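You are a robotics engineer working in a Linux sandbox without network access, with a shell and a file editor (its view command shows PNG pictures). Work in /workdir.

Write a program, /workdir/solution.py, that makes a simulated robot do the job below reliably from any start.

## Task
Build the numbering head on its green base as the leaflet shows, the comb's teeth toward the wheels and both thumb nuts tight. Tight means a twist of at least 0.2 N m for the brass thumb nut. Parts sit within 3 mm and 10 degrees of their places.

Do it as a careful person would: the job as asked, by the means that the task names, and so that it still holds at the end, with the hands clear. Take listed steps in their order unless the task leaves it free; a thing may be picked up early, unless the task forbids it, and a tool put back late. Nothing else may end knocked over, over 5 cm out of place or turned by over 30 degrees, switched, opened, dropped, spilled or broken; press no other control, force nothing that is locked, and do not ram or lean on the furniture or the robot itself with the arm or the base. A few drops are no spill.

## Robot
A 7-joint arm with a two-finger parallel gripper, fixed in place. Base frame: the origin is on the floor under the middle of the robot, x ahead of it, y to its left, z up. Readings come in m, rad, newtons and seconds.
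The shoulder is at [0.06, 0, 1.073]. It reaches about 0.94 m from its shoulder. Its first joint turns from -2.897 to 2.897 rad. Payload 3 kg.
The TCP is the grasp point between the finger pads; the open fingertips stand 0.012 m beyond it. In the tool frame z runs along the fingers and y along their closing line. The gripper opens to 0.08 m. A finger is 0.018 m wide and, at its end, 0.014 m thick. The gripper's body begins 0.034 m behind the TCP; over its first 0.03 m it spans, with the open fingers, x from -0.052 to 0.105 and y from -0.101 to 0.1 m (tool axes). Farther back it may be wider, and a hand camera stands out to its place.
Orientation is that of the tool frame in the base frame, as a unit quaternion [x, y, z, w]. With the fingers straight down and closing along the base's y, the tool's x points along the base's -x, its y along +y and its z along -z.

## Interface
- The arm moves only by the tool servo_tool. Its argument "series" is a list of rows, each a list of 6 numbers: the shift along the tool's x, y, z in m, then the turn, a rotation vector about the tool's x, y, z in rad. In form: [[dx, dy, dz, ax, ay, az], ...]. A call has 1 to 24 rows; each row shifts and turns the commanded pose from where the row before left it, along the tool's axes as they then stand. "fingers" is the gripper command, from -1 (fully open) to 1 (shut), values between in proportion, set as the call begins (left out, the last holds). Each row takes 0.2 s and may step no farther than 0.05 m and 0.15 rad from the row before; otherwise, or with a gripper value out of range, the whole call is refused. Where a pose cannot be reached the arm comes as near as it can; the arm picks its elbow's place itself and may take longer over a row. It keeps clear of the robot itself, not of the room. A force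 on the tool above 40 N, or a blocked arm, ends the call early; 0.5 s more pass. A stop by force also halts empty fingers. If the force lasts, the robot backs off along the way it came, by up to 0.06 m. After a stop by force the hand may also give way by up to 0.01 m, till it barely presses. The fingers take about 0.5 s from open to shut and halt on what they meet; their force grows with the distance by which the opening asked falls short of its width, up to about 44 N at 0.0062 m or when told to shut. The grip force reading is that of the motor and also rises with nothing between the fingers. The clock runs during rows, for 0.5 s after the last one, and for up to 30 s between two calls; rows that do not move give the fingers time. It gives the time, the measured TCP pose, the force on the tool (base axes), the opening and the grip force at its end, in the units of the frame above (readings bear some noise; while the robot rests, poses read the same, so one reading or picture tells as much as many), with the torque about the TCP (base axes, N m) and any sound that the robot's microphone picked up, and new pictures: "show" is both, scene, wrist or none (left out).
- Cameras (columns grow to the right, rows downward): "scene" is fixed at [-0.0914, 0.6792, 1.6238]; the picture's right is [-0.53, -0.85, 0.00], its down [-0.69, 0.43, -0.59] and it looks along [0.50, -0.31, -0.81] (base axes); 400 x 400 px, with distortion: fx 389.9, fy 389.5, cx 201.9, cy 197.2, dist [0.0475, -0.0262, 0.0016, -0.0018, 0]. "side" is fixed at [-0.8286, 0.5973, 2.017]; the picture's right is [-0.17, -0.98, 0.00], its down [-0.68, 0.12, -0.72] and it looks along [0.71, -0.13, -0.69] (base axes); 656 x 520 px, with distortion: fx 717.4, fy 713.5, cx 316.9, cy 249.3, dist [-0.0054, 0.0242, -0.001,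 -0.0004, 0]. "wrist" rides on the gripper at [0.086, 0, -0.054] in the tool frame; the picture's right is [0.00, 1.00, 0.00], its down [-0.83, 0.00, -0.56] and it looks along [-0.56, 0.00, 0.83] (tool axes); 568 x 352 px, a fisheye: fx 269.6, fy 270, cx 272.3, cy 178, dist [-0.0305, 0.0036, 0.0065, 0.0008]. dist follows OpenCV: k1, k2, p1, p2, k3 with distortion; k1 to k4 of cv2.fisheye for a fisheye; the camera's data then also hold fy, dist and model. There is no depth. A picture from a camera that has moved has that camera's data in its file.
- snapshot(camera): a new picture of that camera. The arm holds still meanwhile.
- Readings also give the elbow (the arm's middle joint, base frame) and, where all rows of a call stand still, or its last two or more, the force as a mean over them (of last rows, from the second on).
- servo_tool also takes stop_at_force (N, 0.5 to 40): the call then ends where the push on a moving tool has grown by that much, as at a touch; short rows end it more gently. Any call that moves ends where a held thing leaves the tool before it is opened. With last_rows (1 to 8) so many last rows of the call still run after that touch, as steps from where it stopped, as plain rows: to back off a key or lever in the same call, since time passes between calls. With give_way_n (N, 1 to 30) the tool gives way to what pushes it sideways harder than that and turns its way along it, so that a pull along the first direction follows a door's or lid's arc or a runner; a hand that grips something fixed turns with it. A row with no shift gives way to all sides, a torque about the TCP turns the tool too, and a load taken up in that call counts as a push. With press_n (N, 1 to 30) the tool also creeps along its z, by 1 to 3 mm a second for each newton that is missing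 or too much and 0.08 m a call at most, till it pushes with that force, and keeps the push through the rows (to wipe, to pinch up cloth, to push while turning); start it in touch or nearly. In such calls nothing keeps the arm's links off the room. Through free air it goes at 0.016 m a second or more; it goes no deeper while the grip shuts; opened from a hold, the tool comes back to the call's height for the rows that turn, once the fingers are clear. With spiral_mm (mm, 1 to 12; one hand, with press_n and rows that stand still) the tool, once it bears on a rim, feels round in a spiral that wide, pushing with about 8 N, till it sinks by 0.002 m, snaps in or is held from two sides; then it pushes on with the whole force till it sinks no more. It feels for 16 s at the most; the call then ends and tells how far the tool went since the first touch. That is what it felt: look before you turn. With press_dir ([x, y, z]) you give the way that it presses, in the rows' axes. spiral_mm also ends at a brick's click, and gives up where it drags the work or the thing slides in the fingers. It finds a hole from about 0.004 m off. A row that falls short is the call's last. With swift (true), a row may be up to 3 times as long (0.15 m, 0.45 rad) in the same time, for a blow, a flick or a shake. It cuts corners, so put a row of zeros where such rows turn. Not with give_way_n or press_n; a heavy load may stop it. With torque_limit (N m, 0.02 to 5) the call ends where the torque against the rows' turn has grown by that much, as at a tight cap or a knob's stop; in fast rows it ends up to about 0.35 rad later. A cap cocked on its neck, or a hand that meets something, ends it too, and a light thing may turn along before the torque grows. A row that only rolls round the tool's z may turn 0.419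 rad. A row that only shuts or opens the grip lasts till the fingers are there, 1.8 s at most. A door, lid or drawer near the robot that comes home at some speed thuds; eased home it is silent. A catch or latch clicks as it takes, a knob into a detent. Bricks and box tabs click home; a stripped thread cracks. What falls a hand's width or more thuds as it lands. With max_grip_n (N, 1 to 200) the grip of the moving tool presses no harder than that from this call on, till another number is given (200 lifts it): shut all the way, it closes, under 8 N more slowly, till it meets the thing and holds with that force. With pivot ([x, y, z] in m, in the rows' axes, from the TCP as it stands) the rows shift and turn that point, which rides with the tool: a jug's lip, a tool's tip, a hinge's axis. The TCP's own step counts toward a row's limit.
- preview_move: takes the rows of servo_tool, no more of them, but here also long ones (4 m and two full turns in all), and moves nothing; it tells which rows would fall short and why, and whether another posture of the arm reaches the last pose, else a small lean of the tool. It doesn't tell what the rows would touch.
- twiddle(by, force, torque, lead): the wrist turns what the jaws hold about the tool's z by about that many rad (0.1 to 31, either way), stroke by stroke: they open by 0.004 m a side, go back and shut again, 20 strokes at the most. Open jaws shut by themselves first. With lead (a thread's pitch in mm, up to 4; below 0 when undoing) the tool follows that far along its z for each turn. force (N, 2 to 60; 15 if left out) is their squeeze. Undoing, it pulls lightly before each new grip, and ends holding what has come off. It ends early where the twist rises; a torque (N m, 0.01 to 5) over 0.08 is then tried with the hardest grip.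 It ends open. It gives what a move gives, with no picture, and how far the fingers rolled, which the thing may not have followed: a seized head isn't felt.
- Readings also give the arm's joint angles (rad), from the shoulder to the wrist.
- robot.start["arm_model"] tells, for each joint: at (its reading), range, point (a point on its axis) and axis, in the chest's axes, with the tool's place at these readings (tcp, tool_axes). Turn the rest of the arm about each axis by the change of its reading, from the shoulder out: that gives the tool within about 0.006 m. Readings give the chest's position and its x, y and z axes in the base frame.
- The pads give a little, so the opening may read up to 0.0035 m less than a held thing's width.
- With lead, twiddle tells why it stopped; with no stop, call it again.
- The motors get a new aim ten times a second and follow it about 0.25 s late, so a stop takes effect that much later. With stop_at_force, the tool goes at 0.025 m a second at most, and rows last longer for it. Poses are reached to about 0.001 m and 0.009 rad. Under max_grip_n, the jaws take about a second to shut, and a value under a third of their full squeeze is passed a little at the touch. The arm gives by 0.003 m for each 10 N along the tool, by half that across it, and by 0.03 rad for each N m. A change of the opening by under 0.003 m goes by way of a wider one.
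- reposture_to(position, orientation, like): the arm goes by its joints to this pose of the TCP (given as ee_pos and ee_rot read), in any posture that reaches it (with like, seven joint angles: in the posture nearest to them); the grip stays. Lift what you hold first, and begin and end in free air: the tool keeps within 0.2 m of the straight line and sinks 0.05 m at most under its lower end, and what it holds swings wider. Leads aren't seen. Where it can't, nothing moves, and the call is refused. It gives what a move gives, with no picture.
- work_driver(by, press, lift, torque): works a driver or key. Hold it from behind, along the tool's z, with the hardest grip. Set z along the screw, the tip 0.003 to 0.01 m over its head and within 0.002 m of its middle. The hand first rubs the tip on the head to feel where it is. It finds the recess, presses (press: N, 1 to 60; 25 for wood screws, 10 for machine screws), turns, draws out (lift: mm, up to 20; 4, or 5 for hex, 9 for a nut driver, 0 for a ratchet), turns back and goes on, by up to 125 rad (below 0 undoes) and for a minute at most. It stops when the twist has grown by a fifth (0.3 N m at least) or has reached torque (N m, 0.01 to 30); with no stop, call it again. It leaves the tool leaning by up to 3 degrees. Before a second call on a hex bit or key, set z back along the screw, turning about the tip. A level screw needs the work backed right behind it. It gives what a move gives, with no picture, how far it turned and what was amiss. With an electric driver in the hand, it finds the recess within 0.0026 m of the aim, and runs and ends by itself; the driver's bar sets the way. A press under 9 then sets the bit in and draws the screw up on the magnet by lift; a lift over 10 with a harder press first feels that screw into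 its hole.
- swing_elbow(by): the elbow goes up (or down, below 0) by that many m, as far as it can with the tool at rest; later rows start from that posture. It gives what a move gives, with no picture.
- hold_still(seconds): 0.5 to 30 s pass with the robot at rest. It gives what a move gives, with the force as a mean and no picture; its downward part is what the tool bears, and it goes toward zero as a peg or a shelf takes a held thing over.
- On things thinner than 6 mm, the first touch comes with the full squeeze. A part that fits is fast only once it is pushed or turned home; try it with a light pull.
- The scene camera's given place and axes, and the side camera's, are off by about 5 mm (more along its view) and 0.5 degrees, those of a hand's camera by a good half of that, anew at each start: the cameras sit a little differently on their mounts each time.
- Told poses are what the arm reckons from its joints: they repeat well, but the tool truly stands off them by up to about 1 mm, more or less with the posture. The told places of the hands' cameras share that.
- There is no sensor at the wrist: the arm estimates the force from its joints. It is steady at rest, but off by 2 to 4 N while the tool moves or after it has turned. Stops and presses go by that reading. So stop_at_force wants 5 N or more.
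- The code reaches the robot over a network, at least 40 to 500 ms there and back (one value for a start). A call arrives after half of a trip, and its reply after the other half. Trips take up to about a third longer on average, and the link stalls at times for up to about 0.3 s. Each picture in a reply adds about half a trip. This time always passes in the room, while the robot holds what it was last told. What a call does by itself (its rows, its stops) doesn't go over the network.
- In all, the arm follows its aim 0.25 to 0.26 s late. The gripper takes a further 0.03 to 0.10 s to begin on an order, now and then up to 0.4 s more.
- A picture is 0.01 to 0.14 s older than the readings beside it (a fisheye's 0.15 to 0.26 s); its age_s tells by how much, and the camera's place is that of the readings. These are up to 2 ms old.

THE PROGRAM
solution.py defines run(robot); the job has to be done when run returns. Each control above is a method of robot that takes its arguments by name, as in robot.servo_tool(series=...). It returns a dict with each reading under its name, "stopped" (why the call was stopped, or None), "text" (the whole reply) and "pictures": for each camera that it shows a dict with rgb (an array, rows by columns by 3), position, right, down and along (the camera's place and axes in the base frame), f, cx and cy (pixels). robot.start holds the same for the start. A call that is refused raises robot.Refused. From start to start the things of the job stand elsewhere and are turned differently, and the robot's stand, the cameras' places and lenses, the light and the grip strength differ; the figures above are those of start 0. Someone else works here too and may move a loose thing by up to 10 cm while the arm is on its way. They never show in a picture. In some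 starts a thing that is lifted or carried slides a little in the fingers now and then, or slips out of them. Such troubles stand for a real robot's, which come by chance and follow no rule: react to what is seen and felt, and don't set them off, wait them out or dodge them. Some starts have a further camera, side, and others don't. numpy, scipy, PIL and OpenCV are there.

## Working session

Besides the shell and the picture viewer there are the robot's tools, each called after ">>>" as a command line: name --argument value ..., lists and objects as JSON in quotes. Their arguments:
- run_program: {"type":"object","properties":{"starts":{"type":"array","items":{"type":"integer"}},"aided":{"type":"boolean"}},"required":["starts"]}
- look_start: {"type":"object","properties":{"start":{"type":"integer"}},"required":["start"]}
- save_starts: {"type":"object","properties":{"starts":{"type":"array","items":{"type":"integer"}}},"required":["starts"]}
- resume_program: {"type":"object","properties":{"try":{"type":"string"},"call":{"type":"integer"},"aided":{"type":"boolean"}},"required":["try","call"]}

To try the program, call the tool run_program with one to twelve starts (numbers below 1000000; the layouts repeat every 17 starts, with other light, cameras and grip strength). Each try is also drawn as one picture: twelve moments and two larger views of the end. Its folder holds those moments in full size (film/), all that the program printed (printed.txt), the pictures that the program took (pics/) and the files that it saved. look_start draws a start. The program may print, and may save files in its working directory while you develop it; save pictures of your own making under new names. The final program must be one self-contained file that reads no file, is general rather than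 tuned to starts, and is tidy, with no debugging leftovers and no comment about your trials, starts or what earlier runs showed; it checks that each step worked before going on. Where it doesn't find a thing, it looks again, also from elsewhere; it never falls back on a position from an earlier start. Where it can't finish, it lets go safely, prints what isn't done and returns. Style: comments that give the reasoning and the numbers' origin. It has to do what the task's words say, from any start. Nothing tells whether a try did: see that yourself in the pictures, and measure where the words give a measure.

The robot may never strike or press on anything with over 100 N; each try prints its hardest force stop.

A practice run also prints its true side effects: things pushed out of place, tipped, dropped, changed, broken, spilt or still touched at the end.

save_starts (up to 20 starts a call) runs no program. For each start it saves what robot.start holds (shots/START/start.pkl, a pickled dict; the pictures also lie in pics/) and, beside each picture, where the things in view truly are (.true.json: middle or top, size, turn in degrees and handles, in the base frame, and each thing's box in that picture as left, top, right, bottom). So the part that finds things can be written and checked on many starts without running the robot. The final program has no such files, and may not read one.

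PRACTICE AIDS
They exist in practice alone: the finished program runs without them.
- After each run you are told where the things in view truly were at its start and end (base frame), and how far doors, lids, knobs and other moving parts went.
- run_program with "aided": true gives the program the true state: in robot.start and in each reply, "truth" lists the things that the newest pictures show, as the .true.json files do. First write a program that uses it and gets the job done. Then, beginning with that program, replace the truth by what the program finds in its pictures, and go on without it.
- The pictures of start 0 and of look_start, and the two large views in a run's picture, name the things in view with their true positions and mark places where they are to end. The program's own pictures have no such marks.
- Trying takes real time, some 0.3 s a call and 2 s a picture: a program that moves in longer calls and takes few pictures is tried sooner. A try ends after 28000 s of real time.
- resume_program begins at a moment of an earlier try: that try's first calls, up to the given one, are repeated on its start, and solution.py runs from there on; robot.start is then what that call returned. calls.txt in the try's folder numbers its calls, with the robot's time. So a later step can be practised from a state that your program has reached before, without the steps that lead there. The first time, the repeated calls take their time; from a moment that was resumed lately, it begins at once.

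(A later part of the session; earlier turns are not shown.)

>>> run_program --starts '[1003,1004,1005,1006,1007,1008,1009,1010,1011,1012,1013,1014]'

```text
start 1003: the program ran to its end; ended at 810 s after 308 calls; force stops 0; side effects: none; picture: runs/032_start1003/film.png
truly, at the start (base frame, m): black ratchet middle [0.469, 0.184, 0.763], turned -34.0 degrees; steel number wheel middle [0.115, 0.501, 0.765], turned -22.0 degrees; black ratchet middle [0.522, 0.148, 0.763], turned -21.0 degrees; steel number wheel middle [0.18, 0.475, 0.765], turned 50.0 degrees; black ratchet middle [0.575, 0.111, 0.763], turned -8.0 degrees; steel number wheel middle [0.245, 0.449, 0.765], turned 122.0 degrees; black ratchet middle [0.505, 0.236, 0.763], turned 5.0 degrees; steel number wheel middle [0.141, 0.566, 0.765], turned -166.0 degrees; black ratchet middle [0.558, 0.2, 0.763], turned 18.0 degrees; steel number wheel middle [0.271, 0.514, 0.765], turned -94.0 degrees; brass letter wheel middle [0.206, 0.54, 0.765], turned -22.0 degrees; blue pawl comb middle [0.425, 0.75, 0.775], turned 95.0 degrees; brass sleeve middle [0.361, 0.338, 0.775], turned 53.0 degrees; red top plate middle [0.619, 0.317, 0.759], turned -53.0 degrees; brass thumb nut middle [0.478, 0.072, 0.747], turned -31.0 degrees; brass thumb nut middle [0.698, 0.245, 0.747], turned -7.0 degrees
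truly, at the end (base frame, m): black ratchet middle [0.436, 0.394, 0.772], turned -56.0 degrees; steel number wheel middle [0.437, 0.394, 0.802], turned -34.0 degrees; black ratchet middle [0.436, 0.395, 0.784], turned 49.0 degrees; steel number wheel middle [0.437, 0.395, 0.79], turned 20.0 degrees; black ratchet middle [0.437, 0.395, 0.808], turned 49.0 degrees; steel number wheel middle [0.437, 0.395, 0.778], turned 92.0 degrees; black ratchet middle [0.437, 0.395, 0.796], turned -24.0 degrees; steel number wheel middle [0.437, 0.394, 0.826], turned 164.0 degrees; black ratchet middle [0.437, 0.394, 0.82], turned 85.0 degrees; steel number wheel middle [0.437, 0.394, 0.814], turned -124.0 degrees; brass letter wheel middle [0.437, 0.394, 0.833], turned -22.0 degrees; blue pawl comb middle [0.411, 0.42, 0.805], turned -45.0 degrees; brass sleeve middle [0.467, 0.363, 0.805], turned -5.0 degrees; red top plate middle [0.437, 0.395, 0.843], turned -45.0 degrees; brass thumb nut middle [0.467, 0.364, 0.853], turned 149.0 degrees; brass thumb nut middle [0.407, 0.425, 0.853], turned 163.0 degrees
The numbering head is built and both thumb nuts are tight.

start 1004: the program ran to its end; ended at 887 s after 310 calls; force stops 0; side effects: none; picture: runs/032_start1004/film.png
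truly, at the start (base frame, m): black ratchet middle [0.356, 0.367, 0.763], turned -55.0 degrees; steel number wheel middle [0.07, 0.82, 0.765], turned -76.0 degrees; black ratchet middle [0.393, 0.315, 0.763], turned -42.0 degrees; steel number wheel middle [0.088, 0.752, 0.765], turned -4.0 degrees; black ratchet middle [0.43, 0.262, 0.763], turned -29.0 degrees; steel number wheel middle [0.105, 0.684, 0.765], turned 68.0 degrees; black ratchet middle [0.409, 0.404, 0.763], turned -16.0 degrees; steel number wheel middle [0.138, 0.837, 0.765], turned 140.0 degrees; black ratchet middle [0.446, 0.352, 0.763], turned -3.0 degrees; steel number wheel middle [0.173, 0.701, 0.765], turned -148.0 degrees; brass letter wheel middle [0.155, 0.769, 0.765], turned -76.0 degrees; blue pawl comb middle [0.423, 0.623, 0.775], turned 56.0 degrees; brass sleeve middle [0.231, 0.51, 0.775], turned -111.0 degrees; red top plate middle [0.528, 0.437, 0.759], turned -42.0 degrees; brass thumb nut middle [0.631, 0.477, 0.747], turned -35.0 degrees; brass thumb nut middle [0.486, 0.596, 0.747], turned 133.0 degrees
truly, at the end (base frame, m): black ratchet middle [0.331, 0.571, 0.796], turned -27.0 degrees; steel number wheel middle [0.332, 0.571, 0.814], turned -53.0 degrees; black ratchet middle [0.331, 0.571, 0.784], turned -17.0 degrees; steel number wheel middle [0.331, 0.571, 0.802], turned 3.0 degrees; black ratchet middle [0.331, 0.571, 0.772], turned 19.0 degrees; steel number wheel middle [0.331, 0.571, 0.778], turned 69.0 degrees; black ratchet middle [0.331, 0.572, 0.82], turned 19.0 degrees; steel number wheel middle [0.331, 0.571, 0.826], turned 163.0 degrees; black ratchet middle [0.331, 0.571, 0.808], turned 54.0 degrees; steel number wheel middle [0.331, 0.571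, 0.79], turned -147.0 degrees; brass letter wheel middle [0.331, 0.571, 0.834], turned -91.0 degrees; blue pawl comb middle [0.306, 0.597, 0.805], turned -46.0 degrees; brass sleeve middle [0.362, 0.541, 0.805], turned -81.0 degrees; red top plate middle [0.332, 0.571, 0.843], turned 135.0 degrees; brass thumb nut middle [0.301, 0.602, 0.853], turned 130.0 degrees; brass thumb nut middle [0.362, 0.541, 0.853], turned -97.0 degrees
The numbering head is built and both thumb nuts are tight.

start 1005: the program ran to its end; ended at 881 s after 379 calls; force stops 0; side effects: none; picture: runs/032_start1005/film.png
truly, at the start (base frame, m): black ratchet middle [0.53, 0.225, 0.763], turned -24.0 degrees; steel number wheel middle [0.257, 0.595, 0.765], turned -47.0 degrees; black ratchet middle [0.589, 0.198, 0.763], turned -11.0 degrees; steel number wheel middle [0.305, 0.544, 0.765], turned 25.0 degrees; black ratchet middle [0.647, 0.172, 0.763], turned 2.0 degrees; steel number wheel middle [0.353, 0.493, 0.765], turned 97.0 degrees; black ratchet middle [0.557, 0.283, 0.763], turned 15.0 degrees; steel number wheel middle [0.308, 0.643, 0.765], turned 169.0 degrees; black ratchet middle [0.615, 0.256, 0.763], turned 28.0 degrees; steel number wheel middle [0.404, 0.541, 0.765], turned -119.0 degrees; brass letter wheel middle [0.356, 0.592, 0.765], turned -47.0 degrees; blue pawl comb middle [0.159, 0.6, 0.775], turned -13.0 degrees; brass sleeve middle [0.474, 0.602, 0.775], turned 5.0 degrees; red top plate middle [0.692, 0.376, 0.759], turned -32.0 degrees; brass thumb nut middle [0.775, 0.402, 0.747], turned 156.0 degrees; brass thumb nut middle [0.695, 0.101, 0.747], turned 21.0 degrees
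truly, at the end (base frame, m): black ratchet middle [0.507, 0.465, 0.772], turned 50.0 degrees; black ratchet middle [0.508, 0.465, 0.784], turned 51.0 degrees; steel number wheel middle [0.508, 0.465, 0.79], turned 50.0 degrees; black ratchet middle [0.507, 0.465, 0.82], turned -19.0 degrees; steel number wheel middle [0.508, 0.465, 0.778], turned 97.0 degrees; black ratchet middle [0.507, 0.465, 0.796], turned -21.0 degrees; black ratchet middle [0.508, 0.465, 0.808], turned 86.0 degrees; steel number wheel middle [0.507, 0.465, 0.814], turned -43.0 degrees; brass letter wheel middle [0.507, 0.465, 0.833], turned -91.0 degrees; blue pawl comb middle [0.482, 0.492, 0.805], turned -45.0 degrees; brass sleeve middle [0.538, 0.434, 0.805], turned -97.0 degrees; red top plate middle [0.508, 0.465, 0.843], turned 135.0 degrees; brass thumb nut middle [0.477, 0.495, 0.853], turned -57.0 degrees; brass thumb nut middle [0.538, 0.435, 0.853], turned -166.0 degrees; numbering head base middle [0.508, 0.465, 0.797], turned -45.0 degrees; wheel peg board middle [0.33, 0.568, 0.752], turned -47.0 degrees
steel wheel: it slipped out of the fingers
brass wheel: it slipped out of the fingers
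The numbering head is built and both thumb nuts are tight.

start 1006: the program ran to its end; ended at 591 s after 323 calls; force stops 0; side effects: none; picture: runs/032_start1006/film.png
truly, at the start (base frame, m): black ratchet middle [0.491, 0.319, 0.763], turned -45.0 degrees; steel number wheel middle [0.192, 0.772, 0.765], turned -51.0 degrees; black ratchet middle [0.536, 0.274, 0.763], turned -32.0 degrees; steel number wheel middle [0.236, 0.717, 0.765], turned 21.0 degrees; black ratchet middle [0.582, 0.229, 0.763], turned -19.0 degrees; steel number wheel middle [0.28, 0.662, 0.765], turned 93.0 degrees; black ratchet middle [0.536, 0.364, 0.763], turned -6.0 degrees; steel number wheel middle [0.247, 0.815, 0.765], turned 165.0 degrees; black ratchet middle [0.582, 0.319, 0.763], turned 7.0 degrees; steel number wheel middle [0.334, 0.706, 0.765], turned -123.0 degrees; brass letter wheel middle [0.291, 0.761, 0.765], turned -51.0 degrees; blue pawl comb middle [0.48, 0.657, 0.775], turned 142.0 degrees; brass sleeve middle [0.113, 0.714, 0.775], turned -13.0 degrees; red top plate middle [0.653, 0.401, 0.759], turned -29.0 degrees; brass thumb nut middle [0.528, 0.158, 0.747], turned -17.0 degrees; brass thumb nut middle [0.818, 0.392, 0.747], turned -128.0 degrees
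truly, at the end (base frame, m): black ratchet middle [0.437, 0.536, 0.772], turned 13.0 degrees; steel number wheel middle [0.437, 0.536, 0.814], turned -37.0 degrees; black ratchet middle [0.437, 0.536, 0.784], turned 21.0 degrees; steel number wheel middle [0.437, 0.536, 0.79], turned 21.0 degrees; black ratchet middle [0.437, 0.536, 0.796], turned 51.0 degrees; steel number wheel middle [0.437, 0.536, 0.778], turned 93.0 degrees; black ratchet middle [0.437, 0.536, 0.808], turned 57.0 degrees; steel number wheel middle [0.437, 0.536, 0.826], turned 180.0 degrees; black ratchet middle [0.436, 0.536, 0.82], turned 56.0 degrees; steel number wheel middle [0.437, 0.536, 0.802], turned -123.0 degrees; brass letter wheel middle [0.291, 0.761, 0.765], turned -51.0 degrees; blue pawl comb middle [0.48, 0.657, 0.775], turned 142.0 degrees; brass sleeve middle [0.113, 0.714, 0.775], turned -13.0 degrees; red top plate middle [0.653, 0.401, 0.759], turned -29.0 degrees; brass thumb nut middle [0.528, 0.158, 0.747], turned -17.0 degrees; brass thumb nut middle [0.818, 0.392, 0.747], turned -128.0 degrees
black ratchet: it isn't on its post
black ratchet: the black ratchet didn't stay where it was left
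brass wheel: it is no longer where it was
brass wheel: it is no longer where it was
Stopped: no brass wheel is to be seen on the table. Not fitted: brass wheel, sleeve, comb, top plate, thumb nut, thumb nut.

start 1007: the program ran to its end; ended at 884 s after 341 calls; force stops 0; side effects: none; picture: runs/032_start1007/film.png
truly, at the start (base frame, m): black ratchet middle [0.53, 0.256, 0.763], turned -24.0 degrees; steel number wheel middle [0.279, 0.747, 0.765], turned -73.0 degrees; black ratchet middle [0.589, 0.23, 0.763], turned -11.0 degrees; steel number wheel middle [0.299, 0.68, 0.765], turned -1.0 degrees; black ratchet middle [0.647, 0.204, 0.763], turned 2.0 degrees; steel number wheel middle [0.32, 0.614, 0.765], turned 71.0 degrees; black ratchet middle [0.556, 0.314, 0.763], turned 15.0 degrees; steel number wheel middle [0.345, 0.768, 0.765], turned 143.0 degrees; black ratchet middle [0.614, 0.289, 0.763], turned 28.0 degrees; steel number wheel middle [0.387, 0.634, 0.765], turned -145.0 degrees; brass letter wheel middle [0.366, 0.701, 0.765], turned -73.0 degrees; blue pawl comb middle [0.529, 0.607, 0.775], turned -51.0 degrees; brass sleeve middle [0.159, 0.612, 0.775], turned 44.0 degrees; red top plate middle [0.662, 0.423, 0.759], turned -47.0 degrees; brass thumb nut middle [0.707, 0.465, 0.747], turned 163.0 degrees; brass thumb nut middle [0.793, 0.431, 0.747], turned 75.0 degrees
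truly, at the end (base frame, m): black ratchet middle [0.473, 0.501, 0.772], turned 19.0 degrees; steel number wheel middle [0.472, 0.501, 0.814], turned -70.0 degrees; black ratchet middle [0.473, 0.5, 0.784], turned 50.0 degrees; steel number wheel middle [0.473, 0.501, 0.802], turned -1.0 degrees; black ratchet middle [0.472, 0.5, 0.808], turned 56.0 degrees; steel number wheel middle [0.472, 0.501, 0.778], turned 86.0 degrees; black ratchet middle [0.472, 0.5, 0.796], turned 56.0 degrees; steel number wheel middle [0.473, 0.501, 0.826], turned 160.0 degrees; black ratchet middle [0.472, 0.501, 0.82], turned 85.0 degrees; steel number wheel middle [0.472, 0.5, 0.79], turned -130.0 degrees; brass letter wheel middle [0.473, 0.501, 0.833], turned -58.0 degrees; blue pawl comb middle [0.447, 0.527, 0.805], turned -45.0 degrees; brass sleeve middle [0.503, 0.471, 0.805], turned 90.0 degrees; red top plate middle [0.473, 0.501, 0.843], turned 135.0 degrees; brass thumb nut middle [0.503, 0.47, 0.853], turned -44.0 degrees; brass thumb nut middle [0.442, 0.531, 0.853], turned -149.0 degrees
The numbering head is built and both thumb nuts are tight.

start 1008: the program ran to its end; ended at 901 s after 345 calls; force stops 0; side effects: none; picture: runs/032_start1008/film.png
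truly, at the start (base frame, m): black ratchet middle [0.372, 0.334, 0.763], turned -49.0 degrees; steel number wheel middle [0.022, 0.629, 0.765], turned -22.0 degrees; black ratchet middle [0.414, 0.286, 0.763], turned -36.0 degrees; steel number wheel middle [0.087, 0.603, 0.765], turned 50.0 degrees; black ratchet middle [0.456, 0.238, 0.763], turned -23.0 degrees; steel number wheel middle [0.152, 0.577, 0.765], turned 122.0 degrees; black ratchet middle [0.42, 0.376, 0.763], turned -10.0 degrees; steel number wheel middle [0.048, 0.694, 0.765], turned -166.0 degrees; black ratchet middle [0.462, 0.328, 0.763], turned 3.0 degrees; steel number wheel middle [0.178, 0.642, 0.765], turned -94.0 degrees; brass letter wheel middle [0.113, 0.668, 0.765], turned -22.0 degrees; blue pawl comb middle [0.374, 0.592, 0.775], turned -128.0 degrees; brass sleeve middle [0.305, 0.662, 0.775], turned 134.0 degrees; red top plate middle [0.551, 0.405, 0.759], turned -45.0 degrees; brass thumb nut middle [0.605, 0.241, 0.747], turned 39.0 degrees; brass thumb nut middle [0.646, 0.469, 0.747], turned -171.0 degrees
truly, at the end (base frame, m): black ratchet middle [0.331, 0.5, 0.784], turned -33.0 degrees; steel number wheel middle [0.331, 0.5, 0.802], turned -34.0 degrees; black ratchet middle [0.331, 0.5, 0.772], turned 19.0 degrees; steel number wheel middle [0.33, 0.5, 0.79], turned 20.0 degrees; black ratchet middle [0.33, 0.501, 0.796], turned 49.0 degrees; steel number wheel middle [0.331, 0.5, 0.778], turned 92.0 degrees; black ratchet middle [0.331, 0.5, 0.82], turned 50.0 degrees; steel number wheel middle [0.331, 0.5, 0.826], turned 164.0 degrees; black ratchet middle [0.331, 0.501, 0.808], turned 55.0 degrees; steel number wheel middle [0.331, 0.5, 0.814], turned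 -124.0 degrees; brass letter wheel middle [0.331, 0.5, 0.833], turned -35.0 degrees; blue pawl comb middle [0.305, 0.526, 0.805], turned -45.0 degrees; brass sleeve middle [0.362, 0.47, 0.805], turned 166.0 degrees; red top plate middle [0.331, 0.501, 0.843], turned 135.0 degrees; brass thumb nut middle [0.361, 0.47, 0.853], turned -159.0 degrees; brass thumb nut middle [0.301, 0.531, 0.853], turned -58.0 degrees
black ratchet: it slipped out of the fingers
The numbering head is built and both thumb nuts are tight.

start 1009: the program ran to its end; ended at 910 s after 368 calls; force stops 0; side effects: none; picture: runs/032_start1009/film.png
truly, at the start (base frame, m): black ratchet middle [0.492, 0.289, 0.763], turned -48.0 degrees; steel number wheel middle [0.219, 0.695, 0.765], turned -51.0 degrees; black ratchet middle [0.535, 0.241, 0.763], turned -35.0 degrees; steel number wheel middle [0.262, 0.64, 0.765], turned 21.0 degrees; black ratchet middle [0.578, 0.194, 0.763], turned -22.0 degrees; steel number wheel middle [0.306, 0.585, 0.765], turned 93.0 degrees; black ratchet middle [0.539, 0.332, 0.763], turned -9.0 degrees; steel number wheel middle [0.273, 0.738, 0.765], turned 165.0 degrees; black ratchet middle [0.582, 0.285, 0.763], turned 4.0 degrees; steel number wheel middle [0.361, 0.629, 0.765], turned -123.0 degrees; brass letter wheel middle [0.317, 0.684, 0.765], turned -51.0 degrees; blue pawl comb middle [0.175, 0.754, 0.775], turned 12.0 degrees; brass sleeve middle [0.485, 0.633, 0.775], turned 87.0 degrees; red top plate middle [0.673, 0.386, 0.759], turned -78.0 degrees; brass thumb nut middle [0.54, 0.102, 0.747], turned -176.0 degrees; brass thumb nut middle [0.389, 0.239, 0.747], turned 159.0 degrees
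truly, at the end (base frame, m): black ratchet middle [0.437, 0.464, 0.772], turned 13.0 degrees; steel number wheel middle [0.437, 0.464, 0.814], turned -81.0 degrees; black ratchet middle [0.437, 0.465, 0.784], turned 19.0 degrees; steel number wheel middle [0.437, 0.464, 0.79], turned 20.0 degrees; black ratchet middle [0.437, 0.464, 0.796], turned 49.0 degrees; steel number wheel middle [0.437, 0.464, 0.778], turned 96.0 degrees; black ratchet middle [0.436, 0.464, 0.808], turned 49.0 degrees; steel number wheel middle [0.436, 0.464, 0.826], turned 132.0 degrees; black ratchet middle [0.436, 0.464, 0.82], turned 54.0 degrees; steel number wheel middle [0.436, 0.464, 0.802], turned -124.0 degrees; brass letter wheel middle [0.437, 0.464, 0.833], turned -87.0 degrees; blue pawl comb middle [0.41, 0.491, 0.805], turned -46.0 degrees; brass sleeve middle [0.467, 0.434, 0.805], turned 162.0 degrees; red top plate middle [0.436, 0.464, 0.843], turned -45.0 degrees; brass thumb nut middle [0.407, 0.495, 0.853], turned 1.0 degrees; brass thumb nut middle [0.467, 0.434, 0.853], turned 54.0 degrees
steel wheel: it slipped out of the fingers
brass wheel: it is no longer where it was
thumb nut: it slipped out of the fingers
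The numbering head is built and both thumb nuts are tight.

start 1010: the program ran to its end; ended at 786 s after 306 calls; force stops 0; side effects: none; picture: runs/032_start1010/film.png
truly, at the start (base frame, m): black ratchet middle [0.403, -0.017, 0.763], turned -107.0 degrees; steel number wheel middle [0.486, 0.421, 0.765], turned -80.0 degrees; black ratchet middle [0.384, -0.079, 0.763], turned -94.0 degrees; steel number wheel middle [0.499, 0.352, 0.765], turned -8.0 degrees; black ratchet middle [0.365, -0.14, 0.763], turned -81.0 degrees; steel number wheel middle [0.511, 0.284, 0.765], turned 64.0 degrees; black ratchet middle [0.465, -0.037, 0.763], turned -68.0 degrees; steel number wheel middle [0.555, 0.434, 0.765], turned 136.0 degrees; black ratchet middle [0.445, -0.098, 0.763], turned -55.0 degrees; steel number wheel middle [0.58, 0.296, 0.765], turned -152.0 degrees; brass letter wheel middle [0.568, 0.365, 0.765], turned -80.0 degrees; blue pawl comb middle [0.711, 0.131, 0.775], turned -77.0 degrees; brass sleeve middle [0.394, 0.438, 0.775], turned -171.0 degrees; red top plate middle [0.579, -0.097, 0.759], turned -94.0 degrees; brass thumb nut middle [0.669, -0.055, 0.747], turned -89.0 degrees; brass thumb nut middle [0.48, -0.306, 0.747], turned -1.0 degrees
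truly, at the end (base frame, m): black ratchet middle [0.538, 0.12, 0.796], turned -62.0 degrees; steel number wheel middle [0.538, 0.12, 0.814], turned -95.0 degrees; black ratchet middle [0.538, 0.121, 0.772], turned -31.0 degrees; steel number wheel middle [0.538, 0.12, 0.79], turned -23.0 degrees; black ratchet middle [0.538, 0.12, 0.784], turned -26.0 degrees; steel number wheel middle [0.538, 0.12, 0.778], turned 47.0 degrees; black ratchet middle [0.538, 0.12, 0.82], turned -26.0 degrees; steel number wheel middle [0.538, 0.12, 0.826], turned 122.0 degrees; black ratchet middle [0.538, 0.12, 0.808], turned 4.0 degrees; steel number wheel middle [0.538, 0.12, 0.802], turned -167.0 degrees; brass letter wheel middle [0.538, 0.119, 0.833], turned -80.0 degrees; blue pawl comb middle [0.538, 0.157, 0.805], turned -90.0 degrees; brass sleeve middle [0.539, 0.077, 0.805], turned -156.0 degrees; red top plate middle [0.538, 0.12, 0.843], turned 90.0 degrees; brass thumb nut middle [0.538, 0.163, 0.853], turned 64.0 degrees; brass thumb nut middle [0.538, 0.077, 0.853], turned 165.0 degrees
The numbering head is built and both thumb nuts are tight.

start 1011: the program ran to its end; ended at 773 s after 316 calls; force stops 0; side effects: none; picture: runs/032_start1011/film.png
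truly, at the start (base frame, m): black ratchet middle [0.389, 0.228, 0.763], turned -48.0 degrees; steel number wheel middle [0.062, 0.616, 0.765], turned -55.0 degrees; black ratchet middle [0.431, 0.181, 0.763], turned -35.0 degrees; steel number wheel middle [0.103, 0.559, 0.765], turned 17.0 degrees; black ratchet middle [0.474, 0.133, 0.763], turned -22.0 degrees; steel number wheel middle [0.143, 0.502, 0.765], turned 89.0 degrees; black ratchet middle [0.436, 0.271, 0.763], turned -9.0 degrees; steel number wheel middle [0.119, 0.657, 0.765], turned 161.0 degrees; black ratchet middle [0.479, 0.223, 0.763], turned 4.0 degrees; steel number wheel middle [0.2, 0.542, 0.765], turned -127.0 degrees; brass letter wheel middle [0.16, 0.599, 0.765], turned -55.0 degrees; blue pawl comb middle [0.19, 0.717, 0.775], turned 170.0 degrees; brass sleeve middle [0.196, 0.412, 0.775], turned -3.0 degrees; red top plate middle [0.492, 0.366, 0.759], turned -59.0 degrees; brass thumb nut middle [0.333, 0.162, 0.747], turned -82.0 degrees; brass thumb nut middle [0.649, 0.29, 0.747], turned 77.0 degrees
truly, at the end (base frame, m): black ratchet middle [0.331, 0.429, 0.772], turned 14.0 degrees; steel number wheel middle [0.331, 0.43, 0.814], turned -70.0 degrees; black ratchet middle [0.331, 0.43, 0.784], turned 19.0 degrees; steel number wheel middle [0.331, 0.43, 0.802], turned 2.0 degrees; black ratchet middle [0.331, 0.43, 0.796], turned 50.0 degrees; steel number wheel middle [0.331, 0.43, 0.778], turned 89.0 degrees; black ratchet middle [0.331, 0.43, 0.808], turned 49.0 degrees; steel number wheel middle [0.33, 0.43, 0.826], turned 162.0 degrees; black ratchet middle [0.331, 0.43, 0.82], turned 56.0 degrees; steel number wheel middle [0.331, 0.43, 0.79], turned -127.0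 degrees; brass letter wheel middle [0.331, 0.43, 0.833], turned -55.0 degrees; blue pawl comb middle [0.305, 0.456, 0.805], turned -45.0 degrees; brass sleeve middle [0.362, 0.399, 0.805], turned 49.0 degrees; red top plate middle [0.331, 0.43, 0.843], turned 135.0 degrees; brass thumb nut middle [0.361, 0.399, 0.853], turned 78.0 degrees; brass thumb nut middle [0.301, 0.46, 0.853], turned -139.0 degrees
The numbering head is built and both thumb nuts are tight.

start 1012: the program ran to its end; ended at 814 s after 329 calls; force stops 0; side effects: none; picture: runs/032_start1012/film.png
truly, at the start (base frame, m): black ratchet middle [0.227, 0.279, 0.763], turned -43.0 degrees; steel number wheel middle [-0.052, 0.585, 0.765], turned -31.0 degrees; black ratchet middle [0.274, 0.235, 0.763], turned -30.0 degrees; steel number wheel middle [0.008, 0.549, 0.765], turned 41.0 degrees; black ratchet middle [0.32, 0.191, 0.763], turned -17.0 degrees; steel number wheel middle [0.068, 0.513, 0.765], turned 113.0 degrees; black ratchet middle [0.271, 0.326, 0.763], turned -4.0 degrees; steel number wheel middle [-0.016, 0.645, 0.765], turned -175.0 degrees; black ratchet middle [0.318, 0.282, 0.763], turned 9.0 degrees; steel number wheel middle [0.104, 0.573, 0.765], turned -103.0 degrees; brass letter wheel middle [0.044, 0.609, 0.765], turned -31.0 degrees; blue pawl comb middle [0.339, 0.567, 0.775], turned 52.0 degrees; brass sleeve middle [0.236, 0.691, 0.775], turned -90.0 degrees; red top plate middle [0.449, 0.441, 0.759], turned -72.0 degrees; brass thumb nut middle [0.587, 0.204, 0.747], turned -144.0 degrees; brass thumb nut middle [0.546, 0.374, 0.747], turned -109.0 degrees
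truly, at the end (base frame, m): black ratchet middle [0.26, 0.5, 0.796], turned -18.0 degrees; steel number wheel middle [0.26, 0.5, 0.814], turned -61.0 degrees; black ratchet middle [0.26, 0.5, 0.772], turned 19.0 degrees; steel number wheel middle [0.259, 0.5, 0.79], turned 26.0 degrees; black ratchet middle [0.259, 0.5, 0.784], turned 20.0 degrees; steel number wheel middle [0.26, 0.5, 0.778], turned 98.0 degrees; black ratchet middle [0.26, 0.5, 0.82], turned 11.0 degrees; steel number wheel middle [0.26, 0.5, 0.826], turned 170.0 degrees; black ratchet middle [0.259, 0.5, 0.808], turned 55.0 degrees; steel number wheel middle [0.26, 0.499, 0.802], turned -118.0 degrees; brass letter wheel middle [0.26, 0.499, 0.833], turned -46.0 degrees; blue pawl comb middle [0.233, 0.526, 0.805], turned -45.0 degrees; brass sleeve middle [0.29, 0.47, 0.805], turned -53.0 degrees; red top plate middle [0.26, 0.499, 0.843], turned -45.0 degrees; brass thumb nut middle [0.29, 0.47, 0.853], turned 25.0 degrees; brass thumb nut middle [0.229, 0.531, 0.853], turned 56.0 degrees
The numbering head is built and both thumb nuts are tight.

start 1013: the program ran to its end; ended at 863 s after 339 calls; force stops 0; side effects: none; picture: runs/032_start1013/film.png
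truly, at the start (base frame, m): black ratchet middle [0.296, 0.221, 0.763], turned -45.0 degrees; steel number wheel middle [0.061, 0.582, 0.765], turned -74.0 degrees; black ratchet middle [0.341, 0.175, 0.763], turned -32.0 degrees; steel number wheel middle [0.081, 0.515, 0.765], turned -2.0 degrees; black ratchet middle [0.385, 0.129, 0.763], turned -19.0 degrees; steel number wheel middle [0.1, 0.448, 0.765], turned 70.0 degrees; black ratchet middle [0.341, 0.265, 0.763], turned -6.0 degrees; steel number wheel middle [0.128, 0.602, 0.765], turned 142.0 degrees; black ratchet middle [0.386, 0.22, 0.763], turned 7.0 degrees; steel number wheel middle [0.167, 0.467, 0.765], turned -146.0 degrees; brass letter wheel middle [0.148, 0.535, 0.765], turned -74.0 degrees; blue pawl comb middle [0.391, 0.67, 0.775], turned -137.0 degrees; brass sleeve middle [0.338, 0.523, 0.775], turned -47.0 degrees; red top plate middle [0.546, 0.324, 0.759], turned -69.0 degrees; brass thumb nut middle [0.611, 0.155, 0.747], turned -98.0 degrees; brass thumb nut middle [0.546, 0.141, 0.747], turned 80.0 degrees
truly, at the end (base frame, m): black ratchet middle [0.366, 0.394, 0.772], turned -32.0 degrees; steel number wheel middle [0.366, 0.394, 0.814], turned -71.0 degrees; black ratchet middle [0.366, 0.394, 0.784], turned 19.0 degrees; steel number wheel middle [0.366, 0.395, 0.802], turned 0.0 degrees; black ratchet middle [0.366, 0.394, 0.796], turned 49.0 degrees; steel number wheel middle [0.366, 0.394, 0.778], turned 72.0 degrees; black ratchet middle [0.366, 0.395, 0.808], turned 19.0 degrees; steel number wheel middle [0.366, 0.394, 0.826], turned 142.0 degrees; black ratchet middle [0.366, 0.394, 0.82], turned 55.0 degrees; steel number wheel middle [0.366, 0.394, 0.79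], turned -141.0 degrees; brass letter wheel middle [0.366, 0.394, 0.833], turned -73.0 degrees; blue pawl comb middle [0.34, 0.421, 0.805], turned -46.0 degrees; brass sleeve middle [0.397, 0.364, 0.805], turned -5.0 degrees; red top plate middle [0.367, 0.394, 0.843], turned -46.0 degrees; brass thumb nut middle [0.336, 0.425, 0.853], turned 71.0 degrees; brass thumb nut middle [0.397, 0.364, 0.853], turned -107.0 degrees
The numbering head is built and both thumb nuts are tight.

start 1014: the program ran to its end; ended at 416 s after 224 calls; force stops 0; side effects: none; picture: runs/032_start1014/film.png
truly, at the start (base frame, m): black ratchet middle [0.428, 0.214, 0.763], turned -56.0 degrees; steel number wheel middle [0.181, 0.676, 0.765], turned -62.0 degrees; black ratchet middle [0.463, 0.161, 0.763], turned -43.0 degrees; steel number wheel middle [0.214, 0.615, 0.765], turned 10.0 degrees; black ratchet middle [0.499, 0.108, 0.763], turned -30.0 degrees; steel number wheel middle [0.247, 0.553, 0.765], turned 82.0 degrees; black ratchet middle [0.481, 0.25, 0.763], turned -17.0 degrees; steel number wheel middle [0.242, 0.71, 0.765], turned 154.0 degrees; black ratchet middle [0.516, 0.197, 0.763], turned -4.0 degrees; steel number wheel middle [0.308, 0.586, 0.765], turned -134.0 degrees; brass letter wheel middle [0.275, 0.648, 0.765], turned -62.0 degrees; blue pawl comb middle [0.124, 0.449, 0.775], turned 27.0 degrees; brass sleeve middle [0.486, 0.495, 0.775], turned 135.0 degrees; red top plate middle [0.567, 0.284, 0.759], turned -41.0 degrees; brass thumb nut middle [0.282, 0.288, 0.747], turned -147.0 degrees; brass thumb nut middle [0.641, 0.094, 0.747], turned 57.0 degrees
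truly, at the end (base frame, m): black ratchet middle [0.402, 0.43, 0.772], turned -16.0 degrees; steel number wheel middle [0.402, 0.43, 0.832], turned -69.0 degrees; black ratchet middle [0.402, 0.43, 0.784], turned 13.0 degrees; steel number wheel middle [0.402, 0.43, 0.79], turned 11.0 degrees; black ratchet middle [0.401, 0.43, 0.796], turned 14.0 degrees; steel number wheel middle [0.402, 0.43, 0.778], turned 82.0 degrees; black ratchet middle [0.402, 0.43, 0.808], turned 50.0 degrees; steel number wheel middle [0.242, 0.71, 0.765], turned 154.0 degrees; black ratchet middle [0.516, 0.197, 0.763], turned -4.0 degrees; steel number wheel middle [0.401, 0.43, 0.802], turned -118.0 degrees; brass letter wheel middle [0.383, 0.441, 0.822], turned -168.0 degrees; blue pawl comb middle [0.124, 0.449, 0.775], turned 27.0 degrees; brass sleeve middle [0.486, 0.495, 0.775], turned 135.0 degrees; red top plate middle [0.567, 0.284, 0.759], turned -41.0 degrees; brass thumb nut middle [0.282, 0.288, 0.747], turned -147.0 degrees; brass thumb nut middle [0.641, 0.094, 0.747], turned 57.0 degrees
steel wheel: it isn't on its post
steel wheel: it has stuck above its seat
steel wheel: it has stuck above its seat
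steel wheel: it has stuck above its seat
steel wheel: it is no longer where it was
steel wheel: it has stuck above its seat
steel wheel: it is no longer where it was
steel wheel: it has stuck above its seat
Stopped: the steel wheel can't be fitted. Not fitted: steel wheel, black ratchet, steel wheel, brass wheel, sleeve, comb, top plate, thumb nut, thumb nut.
```

```bash
cd /workdir; ls runs/032_start1014/pics | head -8; ls runs/032_start1014/pics | wc -l; cat runs/032_start1014/pics/$(ls runs/032_start1014/pics | grep json | sed -n 5p) | head -c 700; echo; sed -n 1,6p runs/032_start1014/calls.txt; ls runs/032_start1014
```

```text
000_scene.json
000_scene.png
000_side.json
000_side.png
000_wrist.json
000_wrist.png
002_wrist.json
002_wrist.png
156
{"position": [0.4925, 0.2066, 1.0904], "right": [-0.6941, 0.7199, -0.0019], "down": [0.6983, 0.674, 0.2409], "along": [0.1746, 0.1658, -0.9706], "f": 269.6, "cx": 272.3, "cy": 178.0, "fy": 270.0, "dist": [-0.0305, 0.0036, 0.0065, 0.0008], "model": "fisheye", "age_s": 0.245}
1 3.8 s servo_tool
2 4.1 s snapshot
3 6.6 s servo_tool
4 6.9 s snapshot
5 9.4 s servo_tool
6 9.7 s snapshot
calls.txt
film
film.png
pics
printed.txt
solution.py
```

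View /workdir/runs/032_start1014/film.png

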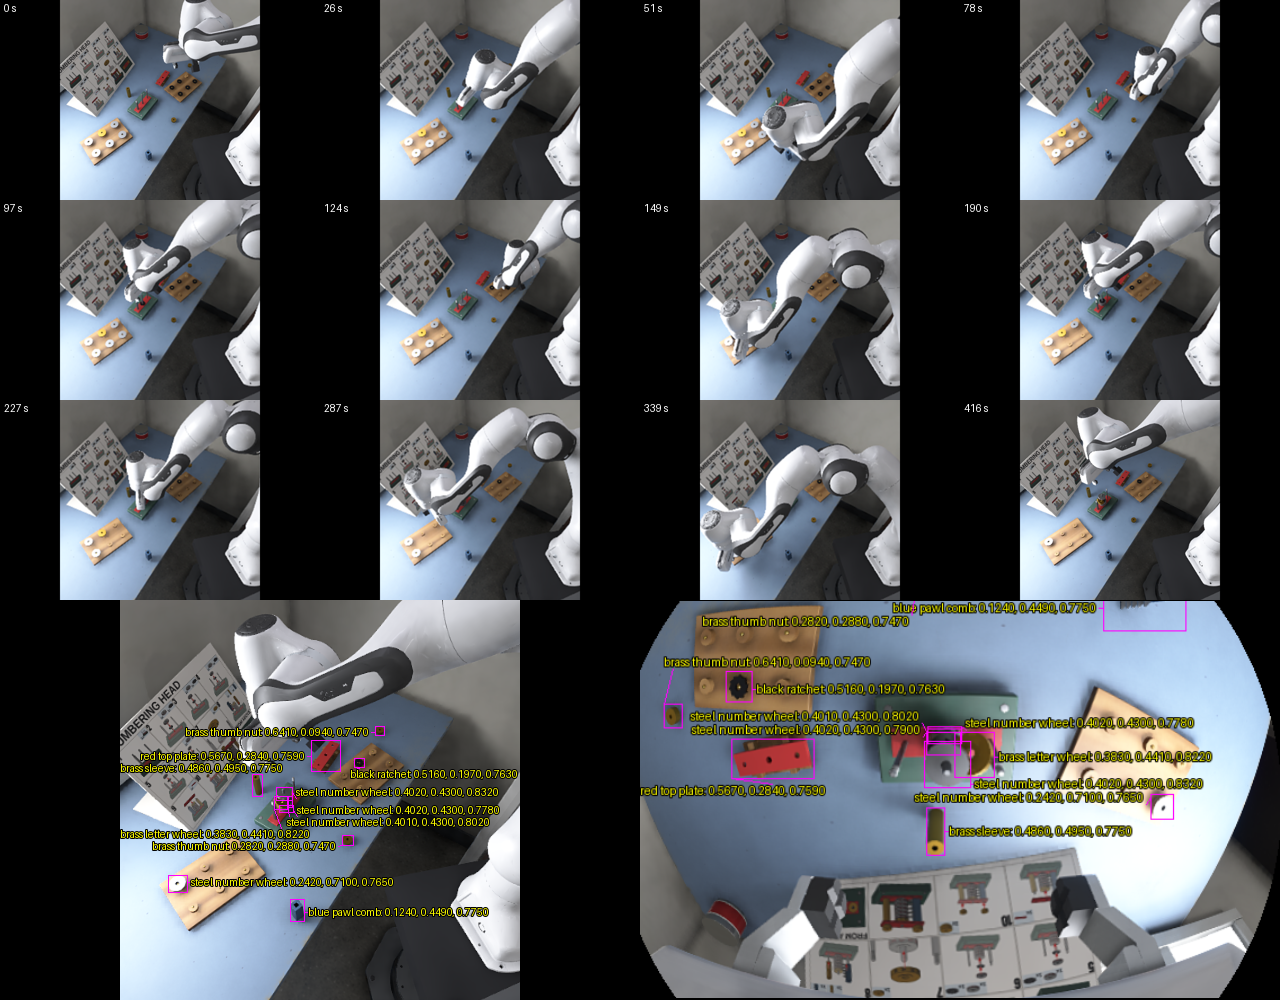

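```bash
cd /workdir; ls; ls src dev runs | head -100; wc -l src/*
```

```text
bak
build.py
c1.py
c2.py
c3.py
c4.py
c5.py
cal9.pkl
cal_avg.pkl
cal_cam.pkl
cal_mix.pkl
cal_tcp.pkl
cal_x.pkl
d0.py
d1.py
d2.py
d3.py
d4.py
d5.py
d6.py
d7.py
d8.py
d9.py
dev
e1.py
e10.py
e11.py
e12.py
e13.py
e14.py
e15.py
e16.py
e17.py
e18.py
e19.py
e2.py
e20.py
e21.py
e22.py
e23.py
e24.py
e25.py
e3.py
e4.py
e5.py
e6.py
e7.py
e8.py
e9.py
ed.py
fallen.pkl
geo.py
j1.py
k1.py
k10.py
k11.py
k12.py
k13.py
k14.py
k15.py
k16.py
k17.py
k18.py
k2.py
k3.py
k4.py
k5.py
k6.py
k7.py
k8.py
k9.py
lab.py
lay.py
lint.py
m1.py
m2.py
m2b.py
m3.py
m4.py
m5.py
o0.txt
o1.txt
o2.txt
o3.txt
pics
r1.py
r10.py
r11.py
r12.py
r2.py
r3.py
r4.py
r5.py
r6.py
r7.py
r8.py
r9.py
rows.pkl
runs
sheet.py
shots
solution.py
src
start0
t_base.py
v1.py
view
dev:
arm0.py
rec.py
resume.py
t1.py
t10.py
t11.py
t12.py
t13.py
t2.py
t3.py
t4.py
t5.py
t6.py
t7.py
t8.py
t9.py

runs:
002_start11
003_start0
006_start0
007_start0
008_start0
009_start1
009_start11
009_start12
009_start15
009_start19
009_start2
009_start25
009_start27
009_start3
009_start6
009_start7
009_start8
010_start1
010_start15
010_start27
010_start3
011_start3
012_start3
013_start3
014_start3
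015_start102
015_start103
015_start104
015_start106
016_start102
017_start107
017_start111
017_start115
017_start116
017_start118
017_start119
017_start123
017_start129
018_start136
018_start142
018_start146
018_start151
019_start136
020_start136
021_start136
022_start151
023_start146
024_start151
025_start136
026_start170
026_start180
026_start185
026_start186
027_start180
028_start171
028_start172
028_start173
028_start174
028_start175
028_start176
028_start177
028_start178
029_start177
030_start179
030_start181
030_start182
030_start183
030_start184
030_start188
030_start191
030_start194
031_start182
032_start1003
032_start1004
032_start1005
032_start1006
032_start1007
032_start1008
032_start1009
032_start1010
032_start1011
  128 src/p1_basics.py
  115 src/p2_view.py
  128 src/p3_shape.py
  129 src/p4_arm.py
  124 src/p5_parts.py
  156 src/p6_finding.py
   79 src/p6b_strays.py
  293 src/p7_bench.py
   87 src/p8_eyes.py
  619 src/p9_job.py
 1858 total
```

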